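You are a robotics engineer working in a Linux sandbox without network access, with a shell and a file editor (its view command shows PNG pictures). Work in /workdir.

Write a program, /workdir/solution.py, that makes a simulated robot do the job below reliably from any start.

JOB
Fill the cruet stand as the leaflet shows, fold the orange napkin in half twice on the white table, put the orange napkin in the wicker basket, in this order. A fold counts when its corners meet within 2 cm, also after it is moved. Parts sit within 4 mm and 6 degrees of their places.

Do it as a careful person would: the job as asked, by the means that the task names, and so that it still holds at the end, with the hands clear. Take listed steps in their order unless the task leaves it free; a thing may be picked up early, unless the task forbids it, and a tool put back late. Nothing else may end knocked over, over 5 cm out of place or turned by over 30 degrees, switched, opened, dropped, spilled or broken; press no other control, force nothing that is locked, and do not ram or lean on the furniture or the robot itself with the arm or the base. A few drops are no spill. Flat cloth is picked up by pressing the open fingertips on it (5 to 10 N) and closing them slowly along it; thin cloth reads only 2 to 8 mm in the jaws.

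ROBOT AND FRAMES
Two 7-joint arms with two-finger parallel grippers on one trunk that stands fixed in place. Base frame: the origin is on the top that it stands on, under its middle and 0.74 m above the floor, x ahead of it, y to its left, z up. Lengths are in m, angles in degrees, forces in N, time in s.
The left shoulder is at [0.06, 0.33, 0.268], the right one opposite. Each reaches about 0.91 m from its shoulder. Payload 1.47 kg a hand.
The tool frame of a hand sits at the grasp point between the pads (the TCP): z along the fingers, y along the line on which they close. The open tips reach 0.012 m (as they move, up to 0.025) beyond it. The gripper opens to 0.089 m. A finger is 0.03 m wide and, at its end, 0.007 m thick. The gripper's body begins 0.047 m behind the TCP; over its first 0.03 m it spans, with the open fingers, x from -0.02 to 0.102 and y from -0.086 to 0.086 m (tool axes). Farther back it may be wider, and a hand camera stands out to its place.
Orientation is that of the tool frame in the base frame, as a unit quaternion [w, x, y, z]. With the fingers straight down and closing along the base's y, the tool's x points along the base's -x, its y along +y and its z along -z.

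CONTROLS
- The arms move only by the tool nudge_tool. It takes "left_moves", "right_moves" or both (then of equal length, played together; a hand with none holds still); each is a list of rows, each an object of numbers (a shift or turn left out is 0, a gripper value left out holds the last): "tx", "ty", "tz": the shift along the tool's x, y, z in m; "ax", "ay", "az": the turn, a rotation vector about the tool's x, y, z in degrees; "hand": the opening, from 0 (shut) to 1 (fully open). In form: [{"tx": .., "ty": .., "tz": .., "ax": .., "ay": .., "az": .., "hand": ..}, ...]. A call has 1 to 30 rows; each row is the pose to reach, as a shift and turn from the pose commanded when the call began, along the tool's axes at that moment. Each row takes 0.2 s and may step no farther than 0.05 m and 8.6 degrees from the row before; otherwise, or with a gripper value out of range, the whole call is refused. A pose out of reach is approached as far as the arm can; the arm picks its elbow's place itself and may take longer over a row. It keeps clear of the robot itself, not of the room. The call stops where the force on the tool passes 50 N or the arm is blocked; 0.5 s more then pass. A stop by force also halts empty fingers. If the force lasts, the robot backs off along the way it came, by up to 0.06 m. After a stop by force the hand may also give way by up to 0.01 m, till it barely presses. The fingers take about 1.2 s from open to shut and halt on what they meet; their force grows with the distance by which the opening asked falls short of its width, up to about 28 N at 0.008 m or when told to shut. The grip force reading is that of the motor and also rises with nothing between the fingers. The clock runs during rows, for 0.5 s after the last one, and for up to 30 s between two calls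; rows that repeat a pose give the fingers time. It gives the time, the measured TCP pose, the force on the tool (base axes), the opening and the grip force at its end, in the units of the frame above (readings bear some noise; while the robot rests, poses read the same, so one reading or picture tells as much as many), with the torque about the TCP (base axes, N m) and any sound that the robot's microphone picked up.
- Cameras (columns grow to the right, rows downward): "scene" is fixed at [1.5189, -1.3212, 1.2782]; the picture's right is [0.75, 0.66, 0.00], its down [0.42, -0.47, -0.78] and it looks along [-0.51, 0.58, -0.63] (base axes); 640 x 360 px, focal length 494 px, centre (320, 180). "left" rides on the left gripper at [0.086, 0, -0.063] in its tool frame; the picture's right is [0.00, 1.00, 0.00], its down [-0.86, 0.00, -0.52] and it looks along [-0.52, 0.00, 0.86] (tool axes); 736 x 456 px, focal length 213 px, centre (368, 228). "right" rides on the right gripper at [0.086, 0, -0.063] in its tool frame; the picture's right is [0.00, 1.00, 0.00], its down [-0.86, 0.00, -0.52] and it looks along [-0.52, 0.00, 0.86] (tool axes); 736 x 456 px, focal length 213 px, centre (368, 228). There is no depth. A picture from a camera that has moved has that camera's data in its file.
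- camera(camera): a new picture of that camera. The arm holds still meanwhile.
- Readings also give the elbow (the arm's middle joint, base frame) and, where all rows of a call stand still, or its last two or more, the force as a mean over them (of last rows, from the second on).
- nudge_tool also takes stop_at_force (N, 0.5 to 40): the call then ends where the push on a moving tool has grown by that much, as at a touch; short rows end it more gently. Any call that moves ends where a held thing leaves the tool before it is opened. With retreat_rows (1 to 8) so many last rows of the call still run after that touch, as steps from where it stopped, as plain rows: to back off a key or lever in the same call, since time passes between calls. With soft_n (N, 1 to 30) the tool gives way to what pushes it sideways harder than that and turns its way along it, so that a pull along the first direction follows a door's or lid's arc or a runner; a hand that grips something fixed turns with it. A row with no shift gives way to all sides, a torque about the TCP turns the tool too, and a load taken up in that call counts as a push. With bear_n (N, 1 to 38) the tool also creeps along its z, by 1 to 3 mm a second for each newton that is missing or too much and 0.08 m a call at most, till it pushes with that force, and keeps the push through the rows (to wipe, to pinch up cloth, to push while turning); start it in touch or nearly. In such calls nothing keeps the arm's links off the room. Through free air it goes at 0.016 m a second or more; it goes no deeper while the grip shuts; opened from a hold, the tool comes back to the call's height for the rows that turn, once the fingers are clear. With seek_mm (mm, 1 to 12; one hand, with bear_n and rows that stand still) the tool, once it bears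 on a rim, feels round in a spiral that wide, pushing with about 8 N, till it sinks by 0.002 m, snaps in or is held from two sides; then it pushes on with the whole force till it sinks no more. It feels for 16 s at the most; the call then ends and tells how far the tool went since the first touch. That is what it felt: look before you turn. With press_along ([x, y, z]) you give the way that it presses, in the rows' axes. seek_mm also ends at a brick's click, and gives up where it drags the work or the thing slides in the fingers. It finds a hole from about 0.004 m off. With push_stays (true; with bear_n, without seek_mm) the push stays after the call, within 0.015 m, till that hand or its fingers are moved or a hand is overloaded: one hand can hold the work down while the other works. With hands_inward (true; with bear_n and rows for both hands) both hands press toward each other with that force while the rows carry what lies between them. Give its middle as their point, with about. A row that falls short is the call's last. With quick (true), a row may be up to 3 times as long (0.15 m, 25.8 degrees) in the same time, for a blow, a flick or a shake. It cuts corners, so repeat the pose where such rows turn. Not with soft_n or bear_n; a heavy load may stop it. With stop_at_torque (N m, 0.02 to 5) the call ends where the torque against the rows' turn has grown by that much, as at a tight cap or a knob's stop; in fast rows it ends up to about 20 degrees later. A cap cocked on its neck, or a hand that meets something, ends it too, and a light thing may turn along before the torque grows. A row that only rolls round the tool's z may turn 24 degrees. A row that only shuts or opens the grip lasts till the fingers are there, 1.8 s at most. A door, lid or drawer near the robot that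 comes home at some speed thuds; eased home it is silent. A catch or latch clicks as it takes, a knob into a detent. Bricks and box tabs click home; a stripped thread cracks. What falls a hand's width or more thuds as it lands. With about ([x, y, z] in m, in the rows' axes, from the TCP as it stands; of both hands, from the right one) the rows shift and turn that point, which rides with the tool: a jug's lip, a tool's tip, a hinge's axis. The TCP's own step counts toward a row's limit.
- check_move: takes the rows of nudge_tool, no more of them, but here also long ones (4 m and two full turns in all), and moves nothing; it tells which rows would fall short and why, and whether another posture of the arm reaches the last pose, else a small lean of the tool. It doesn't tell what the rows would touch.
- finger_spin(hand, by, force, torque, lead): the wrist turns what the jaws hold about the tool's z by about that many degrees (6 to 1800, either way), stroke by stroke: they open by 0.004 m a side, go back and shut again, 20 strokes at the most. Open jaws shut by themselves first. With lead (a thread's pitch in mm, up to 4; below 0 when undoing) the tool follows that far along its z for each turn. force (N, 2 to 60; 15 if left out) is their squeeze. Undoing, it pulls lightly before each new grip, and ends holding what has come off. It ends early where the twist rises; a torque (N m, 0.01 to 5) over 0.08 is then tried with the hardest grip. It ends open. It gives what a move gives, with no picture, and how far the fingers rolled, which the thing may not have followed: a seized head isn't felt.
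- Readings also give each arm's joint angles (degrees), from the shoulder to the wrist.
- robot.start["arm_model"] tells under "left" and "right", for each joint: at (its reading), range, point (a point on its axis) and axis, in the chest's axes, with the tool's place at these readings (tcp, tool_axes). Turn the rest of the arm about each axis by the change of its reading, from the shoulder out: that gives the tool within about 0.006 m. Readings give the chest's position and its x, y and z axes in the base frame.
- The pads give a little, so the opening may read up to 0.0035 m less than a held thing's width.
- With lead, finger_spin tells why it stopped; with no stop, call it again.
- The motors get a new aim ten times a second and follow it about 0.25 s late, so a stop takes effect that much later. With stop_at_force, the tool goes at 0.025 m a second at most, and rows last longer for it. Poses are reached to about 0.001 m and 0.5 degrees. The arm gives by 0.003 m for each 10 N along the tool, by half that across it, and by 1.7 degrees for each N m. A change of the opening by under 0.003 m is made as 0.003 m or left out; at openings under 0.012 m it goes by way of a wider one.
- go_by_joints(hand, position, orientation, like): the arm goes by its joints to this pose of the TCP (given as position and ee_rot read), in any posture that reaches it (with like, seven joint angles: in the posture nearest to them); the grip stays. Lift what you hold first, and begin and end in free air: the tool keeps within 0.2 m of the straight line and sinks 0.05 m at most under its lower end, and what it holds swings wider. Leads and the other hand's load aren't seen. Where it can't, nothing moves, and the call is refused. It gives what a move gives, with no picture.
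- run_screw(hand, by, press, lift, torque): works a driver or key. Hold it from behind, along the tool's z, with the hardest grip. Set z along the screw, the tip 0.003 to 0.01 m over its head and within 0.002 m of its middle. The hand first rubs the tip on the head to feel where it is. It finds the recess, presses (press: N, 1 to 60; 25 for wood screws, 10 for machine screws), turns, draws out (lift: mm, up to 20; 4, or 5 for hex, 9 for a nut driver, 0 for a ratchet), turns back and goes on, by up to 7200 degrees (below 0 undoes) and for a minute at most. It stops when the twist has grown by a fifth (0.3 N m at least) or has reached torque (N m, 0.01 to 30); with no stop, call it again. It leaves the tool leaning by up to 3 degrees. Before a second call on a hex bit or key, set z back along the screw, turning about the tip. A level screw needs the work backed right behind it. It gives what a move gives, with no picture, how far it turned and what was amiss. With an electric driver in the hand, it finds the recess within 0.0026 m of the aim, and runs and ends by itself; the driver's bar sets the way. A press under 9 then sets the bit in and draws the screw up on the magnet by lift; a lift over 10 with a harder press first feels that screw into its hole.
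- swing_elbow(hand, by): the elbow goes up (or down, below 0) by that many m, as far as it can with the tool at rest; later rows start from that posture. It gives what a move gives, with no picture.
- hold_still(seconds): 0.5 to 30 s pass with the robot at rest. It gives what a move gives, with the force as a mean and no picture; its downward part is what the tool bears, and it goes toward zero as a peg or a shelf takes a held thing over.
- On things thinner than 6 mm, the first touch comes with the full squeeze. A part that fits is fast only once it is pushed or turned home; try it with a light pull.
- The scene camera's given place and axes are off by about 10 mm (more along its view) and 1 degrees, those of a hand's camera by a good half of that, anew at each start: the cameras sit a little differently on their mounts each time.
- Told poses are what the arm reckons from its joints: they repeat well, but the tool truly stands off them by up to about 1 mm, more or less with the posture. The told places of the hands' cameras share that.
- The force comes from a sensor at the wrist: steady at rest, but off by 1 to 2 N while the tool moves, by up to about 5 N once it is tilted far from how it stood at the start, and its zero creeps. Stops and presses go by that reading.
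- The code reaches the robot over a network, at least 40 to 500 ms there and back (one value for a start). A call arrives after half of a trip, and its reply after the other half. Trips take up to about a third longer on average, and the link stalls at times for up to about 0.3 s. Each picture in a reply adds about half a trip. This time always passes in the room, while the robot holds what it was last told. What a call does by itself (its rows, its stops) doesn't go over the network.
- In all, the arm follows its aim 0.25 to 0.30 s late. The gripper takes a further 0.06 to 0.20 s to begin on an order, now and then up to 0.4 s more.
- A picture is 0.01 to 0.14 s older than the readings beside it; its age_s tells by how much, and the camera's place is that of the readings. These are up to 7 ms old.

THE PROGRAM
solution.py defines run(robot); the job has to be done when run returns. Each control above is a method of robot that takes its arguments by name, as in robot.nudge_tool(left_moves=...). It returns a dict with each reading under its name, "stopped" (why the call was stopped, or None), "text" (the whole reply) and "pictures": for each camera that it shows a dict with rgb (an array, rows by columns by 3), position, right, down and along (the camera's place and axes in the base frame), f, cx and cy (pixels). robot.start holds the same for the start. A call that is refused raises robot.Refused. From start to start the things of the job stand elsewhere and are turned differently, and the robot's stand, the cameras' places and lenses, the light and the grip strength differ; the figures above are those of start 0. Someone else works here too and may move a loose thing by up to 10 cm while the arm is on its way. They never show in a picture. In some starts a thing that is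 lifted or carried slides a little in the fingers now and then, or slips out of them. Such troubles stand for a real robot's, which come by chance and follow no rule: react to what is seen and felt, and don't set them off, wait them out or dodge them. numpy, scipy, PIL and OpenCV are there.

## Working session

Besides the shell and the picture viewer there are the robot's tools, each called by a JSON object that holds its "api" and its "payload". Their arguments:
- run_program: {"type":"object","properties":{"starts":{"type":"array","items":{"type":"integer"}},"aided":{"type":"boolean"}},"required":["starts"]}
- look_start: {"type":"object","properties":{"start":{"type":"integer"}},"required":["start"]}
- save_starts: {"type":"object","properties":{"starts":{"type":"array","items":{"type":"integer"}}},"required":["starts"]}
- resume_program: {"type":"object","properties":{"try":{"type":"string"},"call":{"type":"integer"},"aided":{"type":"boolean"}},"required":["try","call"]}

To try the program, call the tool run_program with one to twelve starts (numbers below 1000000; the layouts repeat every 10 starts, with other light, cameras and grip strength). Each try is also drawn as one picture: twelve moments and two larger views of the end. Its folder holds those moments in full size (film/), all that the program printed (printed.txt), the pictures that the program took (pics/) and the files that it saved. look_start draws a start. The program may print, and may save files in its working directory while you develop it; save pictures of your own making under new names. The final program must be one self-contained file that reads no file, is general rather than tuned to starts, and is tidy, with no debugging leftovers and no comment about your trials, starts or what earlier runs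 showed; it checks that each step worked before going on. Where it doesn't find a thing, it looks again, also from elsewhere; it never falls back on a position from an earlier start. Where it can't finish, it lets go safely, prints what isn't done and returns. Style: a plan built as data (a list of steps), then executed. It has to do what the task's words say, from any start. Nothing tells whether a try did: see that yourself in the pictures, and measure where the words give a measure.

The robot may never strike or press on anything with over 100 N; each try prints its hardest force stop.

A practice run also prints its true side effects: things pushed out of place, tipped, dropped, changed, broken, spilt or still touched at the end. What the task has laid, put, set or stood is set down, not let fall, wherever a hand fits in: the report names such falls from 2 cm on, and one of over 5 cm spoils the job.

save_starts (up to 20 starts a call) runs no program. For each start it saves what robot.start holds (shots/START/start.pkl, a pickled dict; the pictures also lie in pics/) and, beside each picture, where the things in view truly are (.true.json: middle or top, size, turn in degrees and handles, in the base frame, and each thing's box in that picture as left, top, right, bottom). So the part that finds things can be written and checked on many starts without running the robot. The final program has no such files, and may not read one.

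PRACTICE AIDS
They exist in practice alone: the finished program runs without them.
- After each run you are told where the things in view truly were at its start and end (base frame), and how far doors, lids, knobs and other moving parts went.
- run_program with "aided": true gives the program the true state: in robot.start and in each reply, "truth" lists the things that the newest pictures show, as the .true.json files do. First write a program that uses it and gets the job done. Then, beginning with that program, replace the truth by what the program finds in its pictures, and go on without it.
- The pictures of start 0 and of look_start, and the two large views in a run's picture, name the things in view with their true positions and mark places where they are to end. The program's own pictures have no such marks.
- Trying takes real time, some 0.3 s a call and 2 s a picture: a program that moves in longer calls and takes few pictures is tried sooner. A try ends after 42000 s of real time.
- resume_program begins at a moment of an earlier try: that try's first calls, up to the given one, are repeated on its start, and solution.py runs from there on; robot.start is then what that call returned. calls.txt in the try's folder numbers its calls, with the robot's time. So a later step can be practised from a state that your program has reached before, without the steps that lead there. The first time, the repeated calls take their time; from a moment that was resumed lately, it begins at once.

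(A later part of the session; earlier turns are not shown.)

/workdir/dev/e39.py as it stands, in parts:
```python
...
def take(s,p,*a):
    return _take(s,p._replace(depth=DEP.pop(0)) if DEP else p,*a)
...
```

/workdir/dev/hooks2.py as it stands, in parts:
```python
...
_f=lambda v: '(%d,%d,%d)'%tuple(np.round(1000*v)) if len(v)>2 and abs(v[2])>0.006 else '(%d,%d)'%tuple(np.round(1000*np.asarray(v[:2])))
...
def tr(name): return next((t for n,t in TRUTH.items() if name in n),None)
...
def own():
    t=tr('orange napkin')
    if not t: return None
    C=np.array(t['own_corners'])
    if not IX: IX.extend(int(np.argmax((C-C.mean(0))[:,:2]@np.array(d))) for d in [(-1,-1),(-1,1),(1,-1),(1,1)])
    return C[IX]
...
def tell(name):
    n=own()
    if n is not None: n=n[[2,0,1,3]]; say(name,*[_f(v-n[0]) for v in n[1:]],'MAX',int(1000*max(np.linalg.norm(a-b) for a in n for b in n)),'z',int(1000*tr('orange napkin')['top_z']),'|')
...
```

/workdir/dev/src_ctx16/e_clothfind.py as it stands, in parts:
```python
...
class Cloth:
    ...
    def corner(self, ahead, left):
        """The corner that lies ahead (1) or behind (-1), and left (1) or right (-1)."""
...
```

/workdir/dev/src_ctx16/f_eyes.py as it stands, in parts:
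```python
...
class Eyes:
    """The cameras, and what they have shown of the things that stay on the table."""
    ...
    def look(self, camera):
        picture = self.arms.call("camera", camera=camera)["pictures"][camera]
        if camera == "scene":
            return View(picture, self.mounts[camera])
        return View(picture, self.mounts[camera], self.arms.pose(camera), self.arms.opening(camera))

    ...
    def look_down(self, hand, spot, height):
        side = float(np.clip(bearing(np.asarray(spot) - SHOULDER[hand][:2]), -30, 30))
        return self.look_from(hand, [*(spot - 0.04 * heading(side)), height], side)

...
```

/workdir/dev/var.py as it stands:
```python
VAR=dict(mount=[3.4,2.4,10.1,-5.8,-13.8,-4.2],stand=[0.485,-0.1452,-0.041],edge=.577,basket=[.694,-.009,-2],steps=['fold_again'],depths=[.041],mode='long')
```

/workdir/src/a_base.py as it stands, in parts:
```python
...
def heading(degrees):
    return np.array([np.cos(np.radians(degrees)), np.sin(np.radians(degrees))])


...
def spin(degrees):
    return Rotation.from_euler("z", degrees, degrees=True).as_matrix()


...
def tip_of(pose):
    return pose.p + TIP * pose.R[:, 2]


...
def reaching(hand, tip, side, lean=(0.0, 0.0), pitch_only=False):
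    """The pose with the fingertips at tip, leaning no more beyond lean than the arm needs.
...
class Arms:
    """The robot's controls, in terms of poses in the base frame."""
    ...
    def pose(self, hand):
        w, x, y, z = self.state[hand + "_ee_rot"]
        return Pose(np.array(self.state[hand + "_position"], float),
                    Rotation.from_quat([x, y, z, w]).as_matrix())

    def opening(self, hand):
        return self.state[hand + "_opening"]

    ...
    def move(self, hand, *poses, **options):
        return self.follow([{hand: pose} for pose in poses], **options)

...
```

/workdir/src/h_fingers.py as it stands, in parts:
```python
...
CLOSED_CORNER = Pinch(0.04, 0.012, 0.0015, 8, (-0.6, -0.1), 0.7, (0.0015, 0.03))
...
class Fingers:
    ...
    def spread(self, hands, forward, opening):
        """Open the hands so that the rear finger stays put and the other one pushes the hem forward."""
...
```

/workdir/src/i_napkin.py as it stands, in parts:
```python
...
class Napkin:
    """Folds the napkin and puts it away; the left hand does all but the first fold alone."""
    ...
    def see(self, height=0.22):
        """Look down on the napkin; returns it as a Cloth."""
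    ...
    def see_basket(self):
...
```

```bash
cd /workdir; cat src/e_clothfind.py; sed -n '/^def find_basket/,/^def /p' src/c_find.py; cat dev/e36.py dev/e37.py dev/e38.py dev/e39.py; cat dev/v.sh dev/build.sh; cat dev/b107
```

```text
# ------------------------------------------------------------------ finding the napkin

def orange(view):
    return (view.light > 0.3) & (view.redness > 0.11) & (view.redness > 1.25 * view.yellowness)


def spot_napkin(view):
    """Roughly where the napkin's middle is, or None."""
    step = 0.004
    grid = plane_grid(WORK_AREA, step)
    mask = ((view.at(orange(view), grid) > 0.4) & view.sees(grid)).astype(np.uint8)
    mask = cv2.morphologyEx(mask, cv2.MORPH_CLOSE, np.ones((7, 7), np.uint8))
    mask = cv2.morphologyEx(mask, cv2.MORPH_OPEN, np.ones((19, 19), np.uint8))
    count, labels, stats, _ = cv2.connectedComponentsWithStats(mask)
    if count < 2:
        return None
    return grid[labels == 1 + stats[1:, cv2.CC_STAT_AREA].argmax()][:, :2].mean(0)


def napkin_rim(view, near, basket=None):
    """The outline of the napkin that covers near, and which of its points are true edges, not the end of the view.

    The napkin lies on the table beside the basket or, if none is given, in it.
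    """
    step = 0.001
    grid = plane_grid(around(near, 0.34), step, 0.008 if basket is None else 0.002)
    seen = view.sees(grid)
    if basket is None:
        cloth, gap = orange(view), 19
    else:
        cloth, gap = view.warmth > np.clip(0.5 * ndimage.maximum_filter(view.warmth, 3), 0.055, 0.16), 7
        box = placed(np.array(list(itertools.product(*np.outer(BASKET_HALF, [-1, 1]), (0, BASKET_RIM)))), basket)
        cloth &= orange(view) | ~view.covered_by(box)
    mask = ((view.at(cloth & (view.light > 0.25), grid) > 0.5) & seen).astype(np.uint8)
    mask = cv2.morphologyEx(mask, cv2.MORPH_CLOSE, np.ones((gap, gap), np.uint8))
    mask = ndimage.binary_fill_holes(mask).astype(np.uint8)
    count, labels = cv2.connectedComponents(cv2.morphologyEx(mask, cv2.MORPH_OPEN, np.ones((3, 3), np.uint8)))
    votes = np.bincount(labels[view.at(orange(view), grid) > 0.5], minlength=count + 1)[1:]
    if votes.max() * step ** 2 < 0.004:
        return None, None
    contours = cv2.findContours((labels == 1 + votes.argmax()).astype(np.uint8), cv2.RETR_EXTERNAL,
                                cv2.CHAIN_APPROX_NONE)[0]
    columns, rows = max(contours, key=len)[:, 0].T
    return grid[rows, columns, :2], ndimage.binary_erosion(seen, iterations=5)[rows, columns]


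class Cloth:
    """The napkin's outline, with its sides named as seen along the bearing nearest to facing."""

    def __init__(self, rim, facing):
        self.rim = rim
        turn = cv2.minAreaRect((rim * 1000).astype(np.float32))[2]
        self.turn = facing + (turn - facing + 45) % 90 - 45
        self.axes = spin(self.turn)[:2, :2]
        local = rim @ self.axes
        self.middle = self.axes @ (local.max(0) + local.min(0)) / 2
        self.size = np.ptp(local, axis=0)

    def corner(self, ahead, left):
        """The corner that lies ahead (1) or behind (-1), and left (1) or right (-1)."""
        outward = self.axes * [ahead, left]
        local = self.rim @ outward
        tip = local[local.sum(1).argmax()]
        near = local[np.abs(local - tip).max(1) < 0.012]
        return outward @ (near.max(0) + 0.0003)


def find_table_edge(view):
    """The y at which the white table ends on the left, or None."""
    grid = plane_grid((0.3, 0.8, 0.1, 0.95), 0.003)
    on_table = view.at((view.light > 0.5) & (view.redness > -0.04) | (view.warmth > 0.1) & (view.light > 0.25), grid)
    seen = view.sees(grid)
    share = (on_table * seen).sum(1) / np.maximum(seen.sum(1), 1)
    shows = seen.sum(1) > 20
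    beyond = np.flatnonzero(shows & (share < 0.3) & (np.cumsum(shows & (share > 0.7)) > 20))
    return grid[beyond[0], 0, 1] if len(beyond) else None
def find_basket(view, filled=False):
    """The basket's place, or None; the napkin's orange counts as the basket's only if that may be filled."""
    tan = (view.light > 0.15) & (view.warmth > 0.12) & (filled | (view.yellowness > 0.8 * view.redness))
    place, score = best_place(view, [(tan, BASKET_RIM / 2, box_pattern(BASKET_HALF))], range(-45, 45, 5))
    place, share = fit_lines([view], basket_lines, place)
    return place if score > 0.55 and share > 0.4 else None

def run(robot):
    arms=Arms(robot); eyes=Eyes(arms); eyes.mounts['left'][:]=np.array(VAR['mount'])/1000; eyes.table_edge=VAR['edge']; eyes.stand=np.array(VAR['stand'])
    N=Napkin(arms,eyes); F=N.fingers; hand='left'; eyes.look(hand); eyes.look('scene'); IX.extend(VAR['ix'])
    basket=eyes.basket=np.array(VAR['basket'])
    N.middle=np.array(tr('orange napkin')['centre'][:2]); N.facing=45
    frame=spin(basket[2])[:2,:2]
    def note(k):
        eyes.look(hand); eyes.look('scene'); n=own(); tip=tip_of(arms.pose(hand)); a=bearing(n.mean(0)[:2]-tip[:2])-45
        print(k,'a%d'%a,'z%d'%(1000*n[3,2]),*[_f((n[k]-n[3])@spin(a)) for k in(1,0,2)],'o%.1f'%(1000*arms.opening(hand)))
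    turn=VAR.get('turn',40); H=VAR.get('high',OVER_RIM)
    cloth=N.bring(N.see(.17),np.r_[basket[:2]+frame@VAR.get('at',[0,.292]),basket[2]+turn],.17)
    forward=heading(cloth.turn-135); corner=cloth.corner(-1,-1); corner=corner+forward*((cloth.rim-corner)@forward).max()
    P=CLOSED_CORNER._replace(**VAR.get('pinch',{}))
    print(N.take(P,cloth,{hand:corner},-forward,cloth.turn-45)); note('pinched')
    grip,via=tip_of(arms.pose(hand))[:2],basket[:2]+frame@VAR.get('via',[0.03,0.07])
    diagonal=heading(basket[2]-135); end=basket[:2]+diagonal*(0.132-P.depth)
    def at(place,height,turned=1.0): return reaching(hand,np.r_[place,height],cloth.turn-45+turned*(basket[2]-cloth.turn))
    arms.move(hand,at(grip,0.04,0),step=0.008); note('lift')
    arms.move(hand,at(grip+0.01*forward,min(H,0.075),0),at((grip+via)/2,H,0),step=.012); note('rim')
    arms.move(hand,at(via,H,0.6),step=.012); note('via')
    arms.move(hand,at(end-0.075*diagonal,H),step=0.012); note('over')
    arms.move(hand,at(end-0.025*diagonal,0.055),step=.01); note('low')
    arms.move(hand,at(end,0.018),step=0.01); note('down')
    F.spread([hand],diagonal,0.036); eyes.look_down(hand,basket[:2],0.2); tell('END'); print(*OUT)

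def run(robot):
    arms=Arms(robot); eyes=Eyes(arms); eyes.mounts['left'][:]=np.array(VAR['mount'])/1000; eyes.table_edge=VAR['edge']; eyes.stand=np.array(VAR['stand'])
    N=Napkin(arms,eyes); eyes.look('left'); eyes.look('scene'); IX.extend([3,2,0,1]); exec(VAR.get('pre',''),globals())
    eyes.basket=np.array(VAR['basket'])
    N.middle=np.array(tr('orange napkin')['centre'][:2]); N.facing=VAR.get('facing',0)
    try:
        if VAR['steps'][0]=='fold_again':
            N.cloth=N.see(); n=own(); say('F1 R',_f((n[0]-n[2])@spin(N.cloth.turn)),'L',_f((n[1]-n[3])@spin(N.cloth.turn)),'|')
        for s in VAR['steps']: getattr(N,s)()
    except Trouble as e: say(e)
    print(*OUT)
_take=Napkin.take; DEP=list(VAR['depths']); END_INSETS=VAR.get('insets',END_INSETS)
def take(s,p,*a):
    return _take(s,p._replace(depth=DEP.pop(0)) if DEP else p,*a)
Napkin.take=take
def smooth(s,hands,out):
    a=s.arms; m=VAR['mode']; h='left'
    def go(*pts,**k):
        P=a.pose(h); a.release([{h:shifted(P,np.r_[out*d,z])} for d,z in pts],step=.008,**k)
    if m=='long': s.spread(hands,out,.03); go((0,.003),(.02,.003),(.035,-.002),(.055,-.002),(.055,.03))
    if m=='lay':
        go((0,.02),(.02,.02),(.03,0.002)); s.spread(hands,out,.03); s.stroke(hands,out*.025)
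    if m=='iron':
        s.spread(hands,out,.03); go((0,.025),(-.012,.025),(-.012,-.002)); a.settle(h,bear_n=2); P=a.pose(h); a.move(h,shifted(P,np.r_[out*.06,0]),step=.008,bear_n=2); go((0,.03))
Fingers.smooth_out=smooth

def run(robot):
    arms=Arms(robot); eyes=Eyes(arms); eyes.mounts['left'][:]=np.array(VAR['mount'])/1000; eyes.table_edge=VAR['edge']; eyes.stand=np.array(VAR['stand'])
    N=Napkin(arms,eyes); eyes.look('left'); eyes.look('scene'); IX.extend([3,2,0,1]); exec(VAR.get('pre',''),globals())
    eyes.basket=np.array(VAR['basket'])
    N.middle=np.array(tr('orange napkin')['centre'][:2]); N.facing=VAR.get('facing',0)
    try:
        if VAR['steps'][0]=='fold_again':
            N.cloth=N.see(); n=own(); say('F1 R',_f((n[0]-n[2])@spin(N.cloth.turn)),'L',_f((n[1]-n[3])@spin(N.cloth.turn)),'|')
        for s in VAR['steps']: getattr(N,s)()
    except Trouble as e: say(e)
    print(*OUT)
_pinch=Fingers.pinch
def pinch(s,p,at,inward):
    r=_pinch(s,p,at,inward); a=s.arms; EYES[0].look('left'); exec(VAR.get('post',''),globals(),locals()); return True
Fingers.pinch=pinch
@after(Fingers,'spread')
def _(s,r,*a): EYES[0].look('left')
_follow=Arms.follow
def follow(s,w,**k):
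    r=_follow(s,w,**k)
    if 'lay_over' in TAG(): EYES[0].look('left')
    return r
Arms.follow=follow
_take=Napkin.take; DEP=list(VAR['depths']); END_INSETS=VAR.get('insets',END_INSETS)
def take(s,p,*a):
    return _take(s,p._replace(depth=DEP.pop(0)) if DEP else p,*a)
Napkin.take=take
def smooth(s,hands,out):
    a=s.arms; m=VAR['mode']; h='left'
    def go(*pts,**k):
        P=a.pose(h); a.release([{h:shifted(P,np.r_[out*d,z])} for d,z in pts],step=.008,**k)
    if m=='long': s.spread(hands,out,.03); go((0,.003),(.02,.003),(.035,-.002),(.055,-.002),(.055,.03))
    if m=='lay':
        go((0,.02),(.02,.02),(.03,0.002)); s.spread(hands,out,.03); s.stroke(hands,out*.025)
    if m=='iron':
        s.spread(hands,out,.03); go((0,.025),(-.012,.025),(-.012,-.002)); a.settle(h,bear_n=2); P=a.pose(h); a.move(h,shifted(P,np.r_[out*.06,0]),step=.008,bear_n=2); go((0,.03))
Fingers.smooth_out=smooth

def run(robot):
    arms=Arms(robot); eyes=Eyes(arms); eyes.mounts['left'][:]=np.array(VAR['mount'])/1000; eyes.table_edge=VAR['edge']; eyes.stand=np.array(VAR['stand'])
    N=Napkin(arms,eyes); eyes.look('left'); eyes.look('scene'); IX.extend([3,2,0,1]); exec(VAR.get('pre',''),globals())
    eyes.basket=np.array(VAR['basket'])
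    N.middle=np.array(tr('orange napkin')['centre'][:2]); N.facing=VAR.get('facing',0)
    try:
        if VAR['steps'][0]=='fold_again':
            N.cloth=N.see(); n=own(); say('F1 R',_f((n[0]-n[2])@spin(N.cloth.turn)),'L',_f((n[1]-n[3])@spin(N.cloth.turn)),'|')
        for s in VAR['steps']: getattr(N,s)()
    except Trouble as e: say(e)
    print(*OUT)
#!/bin/sh
# v.sh experiment 'dict(...)'
cd /workdir; echo "VAR=$2" > dev/var.py; dev/build.sh dev/hooks2.py dev/keys.py dev/var.py dev/$1.py
#!/bin/sh
# build.sh [extra dev files] ; with no argument the clean program
cd /workdir; cat src/[a-j]_*.py "$@" > solution.py; python -m py_compile solution.py
dict(mount=[3.4,2.4,10.1,-5.8,-13.8,-4.2],stand=[0.485,-0.1452,-0.041],edge=.577,basket=[.694,-.009,-2],steps=['fold_again']
```

```bash
cd /workdir; dev/build.sh; cat src/a_base.py
```

```text
"""Fill the cruet stand as the leaflet shows, fold the napkin in half twice and put it in the basket.

The plan is at the end of the file. Lengths are in m and angles in degrees, in the base frame.
"""
import itertools
from collections import namedtuple

import cv2
import numpy as np
from scipy import ndimage
from scipy.optimize import differential_evolution, least_squares
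from scipy.spatial import KDTree
from scipy.spatial.transform import Rotation

# ------------------------------------------------------------------ the robot

HANDS = ("left", "right")
SHOULDER = {"left": np.array([0.06, 0.33, 0.268]), "right": np.array([0.06, -0.33, 0.268])}
FULL_OPENING, FINGER_WIDTH, FINGER_END = 0.089, 0.03, 0.007
TIP = 0.025                  # how far nearly shut fingertips reach beyond the TCP
WRIST_BACK, WRIST_SIDE = 0.247, 0.076
UPPER_ARM, FOREARM = 0.2977, 0.3511
LEAST_RISE = 15.0            # the upper arms rise this much, to pass over things
OVER_LEAFLET = 26.5          # and the right one, seen from the side, this much
JUST_OVER_LEAFLET = 23.5
UP = np.array([0.0, 0.0, 1.0])
MOUNT_SPREAD = np.array([0.005] * 3 + [0.008] * 3)   # how far a hand camera may sit off its told place

Pose = namedtuple("Pose", "p R")


class Trouble(Exception):
    """A step did not work out."""


class Slipped(Trouble):
    """A held thing left the fingers."""


def heading(degrees):
    return np.array([np.cos(np.radians(degrees)), np.sin(np.radians(degrees))])


def bearing(v):
    return float(np.degrees(np.arctan2(v[1], v[0])))


def wrap(degrees):
    return (degrees + 180.0) % 360.0 - 180.0


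def unit(v):
    return v / (np.linalg.norm(v, axis=-1, keepdims=True) + 1e-12)


def spin(degrees):
    return Rotation.from_euler("z", degrees, degrees=True).as_matrix()


def tip_over(lean):
    """The turn that tips the vertical toward the level vector lean (its length in degrees)."""
    return Rotation.from_rotvec([-lean[1], lean[0], 0.0], degrees=True).as_matrix()


def attitude(camera_side, lean=(0.0, 0.0)):
    """Fingers down, the camera toward the bearing camera_side, the wrist leaning by lean."""
    return tip_over(lean) @ spin(camera_side) @ np.diag([1.0, -1.0, -1.0])


def lean_of(axis):
    """The lean of an upward axis, as tip_over takes it."""
    return unit(axis[:2]) * np.degrees(np.arccos(np.clip(axis[2], -1, 1)))


def side_and_lean(R):
    lean = lean_of(-R[:, 2])
    return bearing(tip_over(lean).T @ R[:, 0]), lean


def at_tip(point, R):
    return Pose(np.asarray(point, float) - TIP * R[:, 2], R)


def tip_of(pose):
    return pose.p + TIP * pose.R[:, 2]


def lowest(pose):
    """The height of the fingertips' lowest edge."""
    return tip_of(pose)[2] - FINGER_WIDTH / 2 * abs(pose.R[2, 0])


def shifted(pose, by):
    return Pose(pose.p + by, pose.R)


def elbow_and_wrist(hand, flange, axis=UP):
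    """Where the arm's joints are, from its shoulder and with the elbow up, for a hand along axis behind flange."""
    flange = flange - SHOULDER[hand]
    wrist = flange - WRIST_SIDE * unit(flange - (flange @ axis) * axis)
    d = np.linalg.norm(wrist)
    cosine = (UPPER_ARM ** 2 + d ** 2 - FOREARM ** 2) / (2 * UPPER_ARM * d)
    rise = np.arccos(np.clip(cosine, -1, 1)) + np.arcsin(wrist[2] / d)
    return UPPER_ARM * np.r_[np.cos(rise) * unit(wrist[:2]), np.sin(rise)], wrist


def within_reach(hand, pose, over=OVER_LEAFLET):
    """Whether the arm holds the pose with its upper arm rising enough, and not folded tight."""
    elbow, wrist = elbow_and_wrist(hand, pose.p - WRIST_BACK * pose.R[:, 2], pose.R[:, 2])
    return (0.17 < np.linalg.norm(wrist) < 0.635 and np.degrees(np.arcsin(elbow[2] / UPPER_ARM)) >= LEAST_RISE
            and (hand == "left" or bearing(elbow[[0, 2]]) >= over))


def reaching(hand, tip, side, lean=(0.0, 0.0), pitch_only=False):
    """The pose with the fingertips at tip, leaning no more beyond lean than the arm needs.

    With pitch_only the line between the fingertips keeps its slope.
    """
    tip = np.asarray(tip, float)
    home = (SHOULDER[hand] - tip)[:2]
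    far = np.linalg.norm(home) > 0.45
    way = unit(home) * (1 if far else -1)
    if pitch_only:
        way = heading(side) * np.sign(heading(side) @ way if far else heading(side)[1] * SHOULDER[hand][1])
    for over, more in itertools.product((OVER_LEAFLET, JUST_OVER_LEAFLET), range(0, 46, 2)):
        pose = at_tip(tip, attitude(side, lean + way * more))
        room = np.linalg.norm((pose.p - WRIST_BACK * pose.R[:, 2] - SHOULDER[hand])[:2])
        if within_reach(hand, pose, over) and room > (0.245 if tip[2] < 0.2 else 0.2):
            return shifted(pose, UP * FINGER_WIDTH / 2 * abs(pose.R[2, 0]))
    raise Trouble(f"the {hand} hand cannot reach {tip.round(2)}")


def between(a, b, count):
    turn = Rotation.from_matrix(a.R.T @ b.R).as_rotvec()
    return [Pose(a.p + (b.p - a.p) * k / count,
                 a.R @ Rotation.from_rotvec(turn * k / count).as_matrix())
            for k in range(1, count + 1)]


def rows_needed(a, b, step):
    angle = np.degrees(Rotation.from_matrix(a.R.T @ b.R).magnitude())
    return max(1, int(np.ceil(max(np.linalg.norm(b.p - a.p) / step, angle / 8.0))))


class Arms:
    """The robot's controls, in terms of poses in the base frame."""

    def __init__(self, robot):
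        self.robot = robot
        self.state = dict(robot.start)

    def call(self, control, **arguments):
        try:
            reply = getattr(self.robot, control)(**arguments)
        except self.robot.Refused as refusal:
            raise Trouble(f"{control} was refused: {refusal}")
        self.state.update(reply)
        return reply

    def pose(self, hand):
        w, x, y, z = self.state[hand + "_ee_rot"]
        return Pose(np.array(self.state[hand + "_position"], float),
                    Rotation.from_quat([x, y, z, w]).as_matrix())

    def opening(self, hand):
        return self.state[hand + "_opening"]

    def settle(self, hand, **options):
        """Stand still for a moment; returns the force and the torque on the tool."""
        self.call("nudge_tool", **{hand + "_moves": [{}] * 4}, **options)
        return self.wrench(hand)

    def wrench(self, hand):
        return np.array([self.state[hand + "_wrist_force"], self.state[hand + "_torque"]], float)

    def _row(self, hand, goal, opening):
        now = self.pose(hand)
        shift = now.R.T @ (goal.p - now.p)
        turn = Rotation.from_matrix(now.R.T @ goal.R).as_rotvec(degrees=True)
        row = dict(zip(("tx", "ty", "tz", "ax", "ay", "az"), map(float, (*shift, *turn))))
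        if opening is not None:
            row["hand"] = min(1.0, opening / FULL_OPENING)
        return row

    def follow(self, waypoints, step=0.04, opening=None, **options):
        """Lead the hands together through waypoints, each a dict of hand: Pose.

        Returns whether a touch that was asked for (stop_at_force) ended the move.
        """
        last = {hand: self.pose(hand) for hand in waypoints[0]}
        path = []
        for waypoint in waypoints:
            count = max(rows_needed(last[h], waypoint[h], step) for h in last)
            legs = {h: between(last[h], waypoint[h], count) for h in last}
            path += [{h: legs[h][k] for h in last} for k in range(count)]
            last = waypoint
        for part in np.array_split(np.arange(len(path)), -(-len(path) // 20)):
            moves = {h + "_moves": [self._row(h, path[k][h], opening) for k in part] for h in last}
            stopped = self.call("nudge_tool", **moves, **options)["stopped"]
            if stopped and "left the tool" in stopped:
                raise Slipped(stopped)
            if stopped and "as was asked" in stopped:
                return True
            if stopped:
                raise Trouble(stopped)
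        for hand, goal in last.items():
            if np.linalg.norm(self.pose(hand).p - goal.p) > 0.015:
                raise Trouble(f"the {hand} hand fell short of its goal")
        return False

    def move(self, hand, *poses, **options):
        return self.follow([{hand: pose} for pose in poses], **options)

    def arc(self, hand, goal, count=8):
        """Poses from here to goal that turn the hand the way round that its wrist joint allows."""
        now = self.pose(hand)
        (side0, lean0), (side1, lean1) = side_and_lean(now.R), side_and_lean(goal.R)
        out0, out1 = (bearing(pose.p - SHOULDER[hand]) for pose in (now, goal))
        joint = self.state[hand + "_joint angles"][6] * (1 if hand == "left" else -1)
        rough = wrap(side1 - out1) - joint + out1 - out0
        turn = rough + wrap(side1 - side0 - rough)
        return [Pose(now.p + (goal.p - now.p) * t, attitude(side0 + turn * t, lean0 + (lean1 - lean0) * t))
                for t in np.arange(1, count + 1) / count]

    def glide(self, goals, opening=None):
        """Take the hands through free air to their goals, a dict of hand: Pose."""
        arcs = {hand: self.arc(hand, goal) for hand, goal in goals.items()}
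        self.release([dict(zip(arcs, poses)) for poses in zip(*arcs.values())], step=0.045, opening=opening)
        for hand in goals:
            self.raise_elbow(hand)

    def release(self, waypoints, **options):
        """Follow waypoints with hands that are meant to hold nothing."""
        try:
            self.follow(waypoints, **options)
        except Slipped:
            self.follow(waypoints[-1:], **options)

    def rise(self, hand, height, opening=None):
        """Bring the fingertips straight up to at least this height."""
        now = self.pose(hand)
        tip = tip_of(now)
        if tip[2] < height - 0.005:
            top = shifted(now, UP * (height - tip[2]))
            if not within_reach(hand, top):
                top = reaching(hand, tip_of(top), *side_and_lean(now.R))
            first = shifted(now, UP * min(0.05, height - tip[2]))
            self.release([{hand: first}, {hand: top}], step=0.025, opening=opening)

    def grip(self, hands, opening):
        row = {"hand": min(1.0, opening / FULL_OPENING)}
        self.call("nudge_tool", **{hand + "_moves": [row] for hand in hands})

    def raise_elbow(self, hand):
        """Swing the elbow back up if it has wandered to one side."""
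        elbow = np.array(self.state[hand + "_elbow"]) - SHOULDER[hand]
        pose = self.pose(hand)
        out = unit((pose.p - WRIST_BACK * pose.R[:, 2] - SHOULDER[hand])[:2])
        if abs(out[0] * elbow[1] - out[1] * elbow[0]) > 0.25 * abs(elbow[2]):
            self.call("swing_elbow", hand=hand, by=0.15)


# ------------------------------------------------------------------ the things

# A kind's outline lists (height, radius); hoops are its level edges: height, radius and the angle round
# from the front to which they show; paint is the span of heights that bears its colour; cap is the
# height, radius and colour of a circle on its top. It is held at the height grasp, or at waist if it has fallen.
Kind = namedtuple("Kind", "outline hoops paint cap radius height grasp grasp_width waist")
METAL, WOOD = (0.5, 0.5, 0.5), (0.35, 0.26, 0.19)
BOTTLE = Kind(((0.01, 0.0225), (0.062, 0.0225), (0.086, 0.0095), (0.1, 0.0092)),
              ((0.1, 0.0105, 80), (0.108, 0.0105, 150)),
              (0.035, 0.08), (0.109, 0.008, METAL), 0.0225, 0.128, 0.102, 0.021, 0.043)
SHAKER = Kind(((0.015, 0.016), (0.059, 0.016)), ((0.051, 0.016, 75), (0.0595, 0.016, 140)),
              (0.024, 0.046), (0.062, 0.012, METAL), 0.016, 0.066, 0.045, 0.032, 0.036)
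CUP = Kind(((0.01, 0.016), (0.045, 0.016)), ((0.045, 0.016, 125), (0.045, 0.0125, 50)),
           (0.02, 0.04), (0.06, 0.007, WOOD), 0.016, 0.066, 0.039, 0.032, 0.031)
Cruet = namedtuple("Cruet", "name kind colour ring")
PAD = 0.013                  # the grasp height of a cruet lies this far beyond the TCP

# The stand in its own frame: x from the handle toward the small rings.
BOARD_HALF, BOARD_TOP, RING_TOP = np.array([0.0678, 0.1097]), 0.012, 0.0317
RINGS = ([(-0.0236, 0.072 * k, 0.0252) for k in (-1, 0, 1)]
         + [(0.0424, 0.056 * k, 0.0187) for k in (-1.5, -0.5, 0.5, 1.5)])
HANDLE = np.array([(-0.063, y, z) for y, z in ((-0.036, 0.012), (-0.036, 0.143), (-0.03, 0.155), (-0.018, 0.16),
                                               (0.018, 0.16), (0.03, 0.155), (0.036, 0.143), (0.036, 0.012))])

# What the leaflet shows, in its order; colours are red, green and blue as shares of the table's white.
LEAFLET = [Cruet("oil bottle", BOTTLE, (0.58, 0.5, 0.02), 0),
           Cruet("green sauce bottle", BOTTLE, (0.18, 0.4, 0.1), 1),
           Cruet("vinegar bottle", BOTTLE, (0.36, 0.08, 0.09), 2),
           Cruet("salt shaker", SHAKER, (0.68, 0.68, 0.7), 3),
           Cruet("pepper shaker", SHAKER, (0.18, 0.16, 0.14), 4),
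           Cruet("paprika shaker", SHAKER, (0.55, 0.19, 0.05), 5),
           Cruet("toothpick holder", CUP, (0.15, 0.22, 0.46), 6)]
TRAY_FLOOR, TRAY_RIM = 0.004, 0.012
TRAVEL_HEIGHT = 0.18         # fingertips this high pass over the stand and the bottles
BASKET_HALF, BASKET_RIM = np.array([0.12, 0.12]), 0.038
NAPKIN_HALF = 0.1715
WORK_AREA = (0.2, 0.86, -0.72, 0.78)
```

```bash
cd /workdir; cat src/b_view.py src/c_find.py; cat dev/hooks2.py dev/keys.py
```

```text
# ------------------------------------------------------------------ pictures

def finger_reach(opening):
    """How far the fingertips reach beyond the TCP at this opening."""
    return TIP - 0.055 * (1 - np.sqrt(1 - (max(0.0, opening - 0.018) / 0.11) ** 2))


def white_among(colours):
    """The table's colour, from the palest samples; where those are overexposed, its hue is taken from dimmer ones."""
    colours = colours[np.argsort(colours.min(1))]
    white, dimmer = np.median(colours[-len(colours) // 3:], 0), colours[colours.max(1) < 248]
    if white.max() < 252 or len(dimmer) < 100:
        return white
    hue = np.median(dimmer[-100:], 0)
    return hue * white.min() / hue.min()


class View:
    """A picture with its camera, balanced so that the white table reads 1 in each colour."""

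    def __init__(self, picture, mount, hand=None, opening=0.0):
        self.told = np.array(picture["position"]), np.stack([picture[k] for k in ("right", "down", "along")], 1)
        self.mount = mount
        self.focal, self.middle = picture["f"], np.array([picture["cx"], picture["cy"]]) - 0.5
        rgb = picture["rgb"].astype(np.float32)
        self.clear = np.ones(rgb.shape[:2], np.float32)
        if hand is not None:
            self._hide_gripper(hand, opening)
        samples = self.read(rgb, self.project(plane_grid(WORK_AREA, 0.01)))[self.sees(plane_grid(WORK_AREA, 0.01))]
        white = white_among(samples if len(samples) > 200 else rgb[::8, ::8].reshape(-1, 3))
        self.tone = cv2.GaussianBlur(rgb / white, (0, 0), 0.6)
        self.light, self.redness, self.yellowness = tints(self.tone)
        self.warmth = self.redness + self.yellowness
        self._slopes = {}

    def _hide_gripper(self, hand, opening):
        gap, end = opening / 2, finger_reach(opening)
        levels = [(end + 0.002, gap - 0.001, gap + 0.009, 0.014), (end - 0.035, gap - 0.001, gap + 0.02, 0.018),
                  (-0.04, gap / 2, 0.045 + 0.38 * opening, 0.021), (-0.075, 0.0, 0.06 + 0.38 * opening, 0.021)]
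        for side, pair in itertools.product((-1, 1), zip(levels, levels[1:])):
            corners = [(x, side * y, z) for z, *span, half in pair for y in span for x in (-half, half)]
            self._hide(hand.p + np.array(corners) @ hand.R.T)
        self.clear[int(self.middle[1] + 0.63 * self.focal):] = 0

    def hide_cruet(self, kind, foot):
        levels = [(max(0.0, RING_TOP - foot[2]), kind.radius), *kind.outline[1:], (kind.height, kind.outline[-1][1])]
        for pair in zip(levels, levels[1:]):
            self._hide(foot + [(*(radius + 0.003) * heading(a), z) for z, radius in pair for a in range(0, 360, 30)])

    def hide_stand(self, place):
        corners = itertools.product((-1, 1), (-1, 1), (0, 1))
        self._hide(placed(np.array(list(corners)) * [*BOARD_HALF, RING_TOP], place))

    def _hide(self, corners):
        self.clear[self.covered_by(corners)] = 0

    def covered_by(self, corners):
        """Which pixels the convex body with these corners covers."""
        hull = cv2.convexHull(np.round(np.clip(self.project(corners), -9999, 9999)).astype(np.int32))
        return cv2.fillConvexPoly(np.zeros(self.clear.shape, np.uint8), hull, 1) > 0

    def camera(self, mount=None):
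        """The camera's true place and axes; mount is its shift and turn from the told ones."""
        mount = self.mount if mount is None else mount
        position, axes = self.told
        return position + axes @ mount[:3], axes @ Rotation.from_rotvec(mount[3:]).as_matrix()

    def project(self, points, mount=None):
        position, axes = self.camera(mount)
        local = (points - position) @ axes
        return local[..., :2] / np.maximum(local[..., 2:], 1e-3) * self.focal + self.middle

    @staticmethod
    def read(image, pixels):
        flat = pixels.reshape(-1, 2).astype(np.float32)
        padded = np.vstack([flat, np.zeros((-len(flat) % 1024, 2), np.float32)]).reshape(-1, 1024, 2)
        values = cv2.remap(image, np.clip(padded, -9, 9999), None, cv2.INTER_LINEAR)
        return values.reshape(-1, *image.shape[2:])[:len(flat)].reshape(*pixels.shape[:-1], *image.shape[2:])

    def sees(self, points):
        return self.read(self.clear, self.project(points)) > 0.99

    def at(self, image, points):
        return self.read(image.astype(np.float32), self.project(points))

    def contrast(self, pixels, normals, blur):
        """How strong an edge runs through the pixels across the normals, from 0 to 1."""
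        if blur not in self._slopes:
            smooth = cv2.GaussianBlur(np.log(self.tone + 0.08), (0, 0), blur)
            self._slopes[blur] = [np.gradient(smooth, axis=axis) * (blur + 0.6) for axis in (1, 0)]
        across, down = (self.read(slope, pixels) for slope in self._slopes[blur])
        step = np.linalg.norm(across * normals[..., :1] + down * normals[..., 1:], axis=-1)
        drift = np.linalg.norm(across * normals[..., 1:] - down * normals[..., :1], axis=-1)
        return np.maximum(step - 0.7 * drift, 0) / (step + 0.2)


def plane_grid(area, step, z=0.0):
    """Points of a level grid over area (x from, x to, y from, y to): rows along y, columns along x."""
    x, y = np.meshgrid(np.arange(area[0], area[1], step), np.arange(area[2], area[3], step))
    return np.stack([x, y, np.full_like(x, z)], -1)


def around(centre, reach):
    return centre[0] - reach, centre[0] + reach, centre[1] - reach, centre[1] + reach


def placed(points, place):
    """Points of a thing's own frame in the base frame; place is its x, y and turn."""
    return points @ spin(place[2]).T + [place[0], place[1], 0.0]


def tints(colour):
    """Lightness, and how much redder than green and greener than blue a colour is."""
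    total = colour.sum(-1) + 0.03
    return total / 3, (colour[..., 0] - colour[..., 1]) / total, (colour[..., 1] - colour[..., 2]) / total


def image_normals(view, points, ahead):
    pixels = view.project(points)
    along = unit(view.project(ahead) - pixels)
    return pixels, np.stack([-along[..., 1], along[..., 0]], -1)


# ------------------------------------------------------------------ finding the stand, the basket and the table

def box_distance(points, half):
    """How far points lie outside (above 0) or inside (below 0) an upright rectangle about the origin."""
    beyond = np.abs(points[..., :2]) - half
    return np.linalg.norm(np.maximum(beyond, 0), axis=-1) + np.minimum(beyond.max(-1), 0)


def balanced(inside, outside):
    return (inside / inside.sum() - outside / outside.sum()).astype(np.float32)


def box_pattern(half):
    def pattern(points):
        distance = box_distance(points, half)
        return balanced(distance < 0, (distance > 0.005) & (distance < 0.03))
    return pattern


def ring_pattern(points):
    off = np.min([np.abs(np.hypot(points[..., 0] - x, points[..., 1] - y) - r) for x, y, r in RINGS], 0)
    return balanced(off < 0.003, (off > 0.004) & (off < 0.01))


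def best_place(view, layers, turns, step=0.003):
    """The place where patterns fit best, and how well; layers are (image, height, pattern)."""
    plans = []
    for image, height, _ in layers:
        grid = plane_grid(WORK_AREA, step, height)
        plans.append(view.at(image, grid) * view.sees(grid))
    near = plane_grid(around((0, 0), 55.5 * step), step) + [step / 2, step / 2, 0]
    best = -np.inf, None
    for turn in turns:
        score = sum(cv2.filter2D(plan, -1, pattern(near @ spin(turn)), borderType=cv2.BORDER_CONSTANT)
                    for plan, (_, _, pattern) in zip(plans, layers))
        spot = np.unravel_index(score.argmax(), score.shape)
        if score[spot] > best[0]:
            best = score[spot], np.array([*grid[spot][:2], turn])
    return best[1], best[0]


def box_outline(half, top, eye, corner):
    """Points on the outline of a low box as seen from eye, and points just ahead of them."""
    points, ahead = [], []
    for out in map(heading, (0, 90, 180, 270)):
        along = np.array([-out[1], out[0]])
        width, length = abs(out @ half), abs(along @ half) - corner
        side = out * width + np.outer(np.linspace(-length, length, 20), along)
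        points.append(np.c_[side, np.full(20, 0.0 if eye[:2] @ out > width else top)])
        ahead.append(points[-1] + [*along * 1e-3, 0])
    return np.vstack(points), np.vstack(ahead)


def stand_lines(view, eye):
    turns = np.linspace(0, 2 * np.pi, 28, endpoint=False)
    rings = [np.array([(x + r * np.cos(t), y + r * np.sin(t), RING_TOP) for x, y, r in RINGS for t in turns + lead])
             for lead in (0, 0.01)]
    return [(*rings, view.light, 0.003), (*box_outline(BOARD_HALF, BOARD_TOP, eye, 0.008), -view.light, 0.0)]


def basket_lines(view, eye):
    return [(*box_outline(BASKET_HALF, BASKET_RIM, eye, 0.03), view.warmth - 0.3 * view.light, 0.0)]


def trace(view, points, ahead, image, ridge, reach):
    """Find lines near where the points show: bright ridges that wide, or else steps down to the outside.

    Returns the points whose line was found, its pixels and its normals.
    """
    pixels, normals = image_normals(view, points, ahead)
    offsets = np.arange(-reach, reach + 0.01, 0.25)
    spots = pixels[:, None] + offsets[:, None] * normals[:, None]
    width = max(1.2, ridge * view.focal / np.linalg.norm(points.mean(0) - view.camera()[0])) if ridge else 0.8
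    inner, middle, outer = (view.read(image, spots + k * width * normals[:, None]) for k in (-1, 0, 1))
    strength = middle - 0.75 * np.maximum(inner, outer) - 0.25 * np.minimum(inner, outer) if ridge else inner - outer
    best = strength.argmax(1)
    found = (strength.max(1) > 0.05) & (best > 0) & (best < len(offsets) - 1) & view.sees(points)
    return found, spots[np.arange(len(best)), best], normals


def fit_lines(views, lines_of, place, reaches=(6, 4, 2.5, 1.5), calibrate=False, held=False):
    """Refine a thing's place from its lines; returns it and the share that was found of the lines in view.

    With calibrate, the views' common camera mount is refined too; with held, the place hardly is.
    """
    mount = views[0].mount
    for reach in reaches:
        traced, shares = [], []
        for view in views:
            eye = (view.camera()[0] - [*place[:2], 0]) @ spin(place[2])
            for points, ahead, image, ridge in lines_of(view, eye):
                found, pixels, normals = trace(view, placed(points, place), placed(ahead, place), image, ridge, reach)
                traced.append((view, points[found], pixels[found], normals[found]))
                shares.append(found[view.sees(placed(points, place))])

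        def misses(change):
            errors = [((view.project(placed(points, place + change[:3]), view.mount + change[3:])
                        - pixels) * normals).sum(1) for view, points, pixels, normals in traced]
            steady = change[:3] / [1e-3, 1e-3, 0.5] * ([30, 30, 3] if held else 0.02)
            plausible = (mount + change[3:]) / MOUNT_SPREAD * 0.5 if calibrate else change[3:] * 1e6
            return np.concatenate([*errors, steady, plausible])

        change = least_squares(misses, np.zeros(9), loss=outlier_loss(9), f_scale=0.4,
                               x_scale=[1e-3, 1e-3, 0.5] + [1e-3] * 6, max_nfev=12).x
        place = place + change[:3]
        if calibrate:
            mount += change[3:]
    shares = np.concatenate(shares)
    return place, shares.sum() / max(len(shares), 15)


def outlier_loss(plain):
    """A loss that forgives outliers, except among the last plain errors."""
    def loss(squares):
        root = np.sqrt(1 + squares)
        values = np.array([2 * (root - 1), 1 / root, -0.5 / root ** 3])
        values[:, -plain:] = squares[-plain:], np.ones(plain), np.zeros(plain)
        return values
    return loss


def ring_of(cruet, stand, front=0.0):
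    """Where the cruet's foot belongs in the stand, or that far in front of there."""
    x, y, _ = RINGS[cruet.ring]
    return placed(np.array([x + front, y, BOARD_TOP]), stand)


def spot_stand(view):
    """Roughly where the stand is, or None."""
    brown = (view.light < 0.55) & (view.warmth > 0.06)
    layers = [(brown, BOARD_TOP, box_pattern(BOARD_HALF)), (3 * view.light, RING_TOP, ring_pattern)]
    place, score = best_place(view, layers, range(-180, 180, 5))
    return place if score > 0.6 else None


def fit_stand(view, place, seated):
    """The stand's exact place, if it stands within a few millimetres of place; else None."""
    for cruet in seated:
        view.hide_cruet(cruet.kind, ring_of(cruet, place))
    place, share = fit_lines([view], stand_lines, place, (3, 2, 1.5))
    return place if share > 0.4 else None


def fit_mount(views, known=None):
    """Set the views' common camera mount so that they agree on the stand's place; returns that, or None."""
    places = [spot_stand(view) for view in views]
    if any(place is None for place in places):
        return None
    rings = np.array([(x, y, RING_TOP) for x, y, _ in RINGS])
    pixels = [view.project(placed(rings, place)) for view, place in zip(views, places)]

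    def misses(guess):
        errors = [view.project(placed(rings, guess[:3]), guess[3:]) - seen for view, seen in zip(views, pixels)]
        return np.r_[np.ravel(errors), 4 * guess[3:] / MOUNT_SPREAD]

    guess = least_squares(misses, np.r_[places[0], np.zeros(6)], x_scale=[1e-3, 1e-3, 0.5] + [1e-3] * 6).x
    views[0].mount[:] = guess[3:]
    place, share = fit_lines(views, stand_lines, guess[:3], (6, 4, 2.5, 1.5, 1.5), calibrate=True)
    if known is not None and np.linalg.norm(place[:2] - known[:2]) < 0.006:
        place, share = fit_lines(views, stand_lines, known, (5, 2.5, 1.5), calibrate=True, held=True)
    return place if share > 0.75 else None


def find_basket(view, filled=False):
    """The basket's place, or None; the napkin's orange counts as the basket's only if that may be filled."""
    tan = (view.light > 0.15) & (view.warmth > 0.12) & (filled | (view.yellowness > 0.8 * view.redness))
    place, score = best_place(view, [(tan, BASKET_RIM / 2, box_pattern(BASKET_HALF))], range(-45, 45, 5))
    place, share = fit_lines([view], basket_lines, place)
    return place if score > 0.55 and share > 0.4 else None


# ---- development hooks (never part of the final program)
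import pickle, sys, time, json, traceback
LOG=open('log.txt','w',buffering=1)
def log(*a): print(*a,file=LOG)
TRUTH={}; NPIC=[0]; NCALL=[0]; IX=[]; OUT=[]
_SKIP={'_logged','call','follow','move','look','release','<module>','run','wrapped','look_from','<genexpr>','<listcomp>','_run','grip'}
def TAG():
    f=sys._getframe(1); n=[]
    while f and f.f_code.co_name!='run':
        if f.f_code.co_name not in _SKIP: n.append(f.f_code.co_name+(':'+f.f_locals['cruet'].name.split()[0] if f.f_code.co_name=='put_in_stand' else ''))
        f=f.f_back
    return '/'.join(n[::-1])
_call=Arms.call
def _logged(self,control,**a):
    r=_call(self,control,**a); NCALL[0]+=1
    for t in r.get('truth') or []: TRUTH[t['name']]=t
    if control=='camera':
        p=dict(r['pictures'][a['camera']]); n=f"v{NPIC[0]:03d}"; NPIC[0]+=1
        p['png']=cv2.imencode('.png',p.pop('rgb'))[1]
        pickle.dump({'pic':p,'cam':a['camera'],'tag':TAG(),'truth':r.get('truth'),'mount':EYES[0].mounts[a['camera']].copy() if EYES else None,'st':{k:v for k,v in self.state.items() if k.startswith(('left_','right_','time'))}},open(n+'.pkl','wb'))
        log(NCALL[0],'pic',n,a['camera'],TAG())
    else:
        hs=[h for h in HANDS if h+'_moves' in a or a.get('hand')==h]
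        log(NCALL[0],f"{self.state['time_s']:.1f}",TAG(),control[:5] if control[0]!='n' else '',{k:v for k,v in a.items() if 'moves' not in k} or '',*[f"{h[0].upper()}{len(a.get(h+'_moves',[]))} {self.state[h+'_position']} F{self.state[h+'_wrist_force']} M{self.state[h+'_torque']} o{self.state[h+'_opening']} g{self.state[h+'_finger_force']} J{self.state[h+'_joint angles']}" for h in hs],r['stopped'] or '',{k:v for k,v in r.items() if 'sound' in k} or '')
    return r
Arms.call=_logged
EYES=[]
def after(cls,name):
    def deco(fn):
        old=getattr(cls,name)
        def wrapped(self,*a,**k):
            try: r=old(self,*a,**k)
            except Trouble as e: log('## TROUBLE',name,e); fn(self,e,*a,**k); raise
            fn(self,r,*a,**k); return r
        setattr(cls,name,wrapped)
    return deco
_f=lambda v: '(%d,%d,%d)'%tuple(np.round(1000*v)) if len(v)>2 and abs(v[2])>0.006 else '(%d,%d)'%tuple(np.round(1000*np.asarray(v[:2])))
def say(*a): log('##',*a); OUT.append(' '.join(map(str,a)))
def tr(name): return next((t for n,t in TRUTH.items() if name in n),None)
@after(Eyes,'__init__')
def _(s,r,*a): EYES.append(s)
@after(Eyes,'calibrate')
def _(s,r):
    t=tr('cruet stand'); log('## mounts',{k:(v*1000).round(1).tolist() for k,v in s.mounts.items()},s.stand,t and _f(s.stand[:2]-t['centre'][:2]))
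@after(Cruets,'_pick')
def _(s,r,c):
    t=tr(c.name)
    if r is None or isinstance(r,Trouble): say(c.name[:5],'pick:',r)
    elif t: log('## pick',c.name,_f(r.foot[:2]-t['centre'][:2]),round(r.foot[2],3),'lean',side_and_lean(r.grasp.R)[1].round())
@after(Cruets,'_seat')
def _(s,r,c,hold):
    n=NCALL[0]-SEAT[0]
    if n>3: say(c.name[:5],'rim x%d'%((n-3)//5),'' if r is True else r)
SEAT=[0]
@after(Cruets,'_bring_to_stand')
def _(s,r,c,*a):
    SEAT[0]=NCALL[0]; t=tr('cruet stand')
    if r is not True and r is not np.True_: say(c.name[:5],'carry:',r)
    elif t: log('## stand',_f(s.eyes.stand[:2]-t['centre'][:2]),round(s.eyes.stand[2]-t['yaw']+90,1),'held',_f(np.array(tr(c.name)['centre'][:2])-ring_of(c,s.eyes.stand,0.06)[:2]),tr(c.name)['tilt'])
@after(Cruets,'_set_down')
def _(s,r,c,*a): say(c.name[:5],'setdown')
@after(Eyes,'find_stand_again')
def _(s,r,*a): say('again',r or '',s.stand.round(4))
@after(Cruets,'_leave')
def _(s,r,c):
    if r is not True: say(c.name[:5],'leave:',r)
def own():
    t=tr('orange napkin')
    if not t: return None
    C=np.array(t['own_corners'])
    if not IX: IX.extend(int(np.argmax((C-C.mean(0))[:,:2]@np.array(d))) for d in [(-1,-1),(-1,1),(1,-1),(1,1)])
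    return C[IX]
@after(Napkin,'see')
def _(s,r,*a):
    n=own()
    if n is not None and not isinstance(r,Trouble): log('## see',r.middle.round(3),round(r.turn,1),r.size.round(3),[_f(r.corner(x,y)-n[np.argmin(np.linalg.norm(n[:,:2]-r.corner(x,y),axis=1)),:2]) for x in (-1,1) for y in (-1,1)],'edge',s.eyes.table_edge,'own',n.tolist())
@after(Napkin,'_bench')
def _(s,r): log('## bench',r)
@after(Fingers,'pinch')
def _(s,r,p,at,inward): say('o',*['%.1f'%(1000*s.arms.opening(h)) for h in at(0.03)],'' if r is True else 'BAD')
@after(Napkin,'fold_once')
def _(s,r):
    n=own()
    if n is not None and s.cloth: say('F1 R',_f((n[0]-n[2])@spin(s.cloth.turn)),'L',_f((n[1]-n[3])@spin(s.cloth.turn)),'|')
def tell(name):
    n=own()
    if n is not None: n=n[[2,0,1,3]]; say(name,*[_f(v-n[0]) for v in n[1:]],'MAX',int(1000*max(np.linalg.norm(a-b) for a in n for b in n)),'z',int(1000*tr('orange napkin')['top_z']),'|')
@after(Napkin,'fold_again')
def _(s,r): tell('F2')
@after(Napkin,'put_in_basket')
def _(s,r): tell('BASKET')
_run=run
def run(robot):
    try: _run(robot)
    except Exception: print(traceback.format_exc()[-900:])
    print(*OUT)
KEYS={0: [1.5189, -1.3212, 1.2782], 1: [0.9404, -0.6714, 1.1221], 2: [1.0626, -0.7783, 1.0618], 3: [1.0503, 0.8657, 1.0641], 4: [1.0118, -0.5262, 1.098], 5: [0.9328, -0.9006, 0.9283], 6: [1.2064, 0.8439, 1.2965], 7: [1.0581, 0.5806, 1.1113], 8: [1.1185, -0.9251, 1.4035], 9: [1.0326, -0.9259, 0.9563], 10: [0.7777, -1.0269, 0.8725], 11: [1.0116, -1.1749, 1.1002], 12: [1.0293, -0.8537, 1.0238], 13: [1.0589, -0.64, 0.9019], 14: [1.2025, -1.4376, 1.182], 15: [1.0995, -0.5753, 1.1729], 16: [0.8624, -0.6647, 1.1892], 17: [0.9785, 0.6123, 1.1249], 18: [0.9003, 0.5086, 1.1704], 19: [1.238, -1.1471, 1.1384], 20: [0.8837, -0.7409, 1.2005], 22: [1.3621, -1.6031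, 1.1758], 23: [0.9904, -0.8422, 0.8753], 24: [0.9486, -0.7772, 1.4174], 25: [1.0948, 0.8576, 1.4159], 28: [1.1677, -0.865, 0.888], 29: [0.9213, 0.6717, 1.0359], 32: [1.1149, -0.7694, 1.0281], 38: [1.29, -0.9271, 1.2867], 39: [1.1413, -1.3352, 0.9771]}
def which(robot):
    p=robot.start['pictures']['scene']['position']
    for k,v in KEYS.items():
        if np.abs(np.array(v)-p).max()<1e-3: return k
```

```bash
cd /workdir; cat > dev/e43.py <<'EOF'

def run(robot):
    arms=Arms(robot); eyes=Eyes(arms); eyes.mounts['left'][:]=np.array(VAR['mount'])/1000; eyes.table_edge=VAR['edge']; eyes.stand=np.array(VAR['stand'])
    N=Napkin(arms,eyes); F=N.fingers; hand='left'; eyes.look(hand); eyes.look('scene'); IX.extend([3,2,0,1])
    eyes.basket=np.array(VAR['basket']); b0=np.array(tr('basket')['centre'][:2])
    N.middle=np.array(tr('orange napkin')['centre'][:2]); N.facing=45
    def note(k):
        if VAR.get('pics',1): eyes.look(hand)
        eyes.look('scene'); n=own(); tip=tip_of(arms.pose(hand))
        print(k,'b',_f(np.array(tr('basket')['centre'][:2])-b0),'tip',_f(tip-np.r_[b0,0]),'max',int(1000*max(np.linalg.norm(a-b) for a in n for b in n)),'F',arms.state['left_wrist_force'])
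    cloth=N.see(.17); basket=N.see_basket(); frame=spin(basket[2])[:2,:2]
    forward=heading(cloth.turn-135); corner=cloth.corner(-1,-1); corner=corner+forward*((cloth.rim-corner)@forward).max()
    P=CLOSED_CORNER._replace(**VAR.get('pinch',{}))
    print(N.take(P,cloth,{hand:corner},-forward,cloth.turn-45),arms.opening(hand)); note('pinched')
    grip,via=tip_of(arms.pose(hand))[:2],basket[:2]+frame@VAR.get('via',[0.03,0.07])
    diagonal=heading(basket[2]-135); end=basket[:2]+diagonal*(0.132-P.depth)
    def at(place,height,turned=1.0): return reaching(hand,np.r_[place,height],cloth.turn-45+turned*(basket[2]-cloth.turn))
    H=VAR['H']
    arms.move(hand,at(grip,0.04,0),step=0.008)
    arms.move(hand,at(grip+0.01*forward,H[0],0),step=.012); note('up')
    arms.move(hand,at((grip+via)/2,H[1],0),step=.012); note('rim')
    arms.move(hand,at(via,H[2],0.6),step=.012); note('via')
    over=end-0.075*diagonal
    arms.move(hand,at((via+over)/2,H[3],0.8),step=.012); note('half')
    arms.move(hand,at(over,H[4]),step=0.012); note('over')
    arms.move(hand,at(end-0.025*diagonal,0.05),step=.01); note('low')
    arms.move(hand,at(end,0.018),step=0.01); note('down')
    F.spread([hand],diagonal,0.036); eyes.look_down(hand,basket[:2],0.2); tell('END'); print(*OUT)
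EOF
echo "dict(mount=[-5.6,-2.9,-9.9,-1.3,8.2,4.7],stand=[.4849,-.0446,.23],edge=.677,basket=[.693,.088,1]" > dev/b101
dev/v.sh e43 "$(cat dev/b101),H=[.056]*5)"; sed -n 255,275p runs/057_start101/calls.txt | cut -c1-150
```

```text
255 458.0 s nudge_tool
256 459.5 s nudge_tool
257 462.2 s nudge_tool
258 464.8 s nudge_tool
259 466.5 s nudge_tool
260 467.8 s nudge_tool
261 470.0 s nudge_tool
262 470.2 s camera
263 471.4 s nudge_tool
264 473.7 s nudge_tool
265 473.8 s camera
266 476.3 s nudge_tool
267 478.0 s nudge_tool
268 478.1 s camera
269 479.1 s nudge_tool
270 480.1 s nudge_tool
271 481.4 s nudge_tool
272 483.3 s nudge_tool
273 487.1 s nudge_tool
274 488.9 s nudge_tool
275 491.2 s nudge_tool
```

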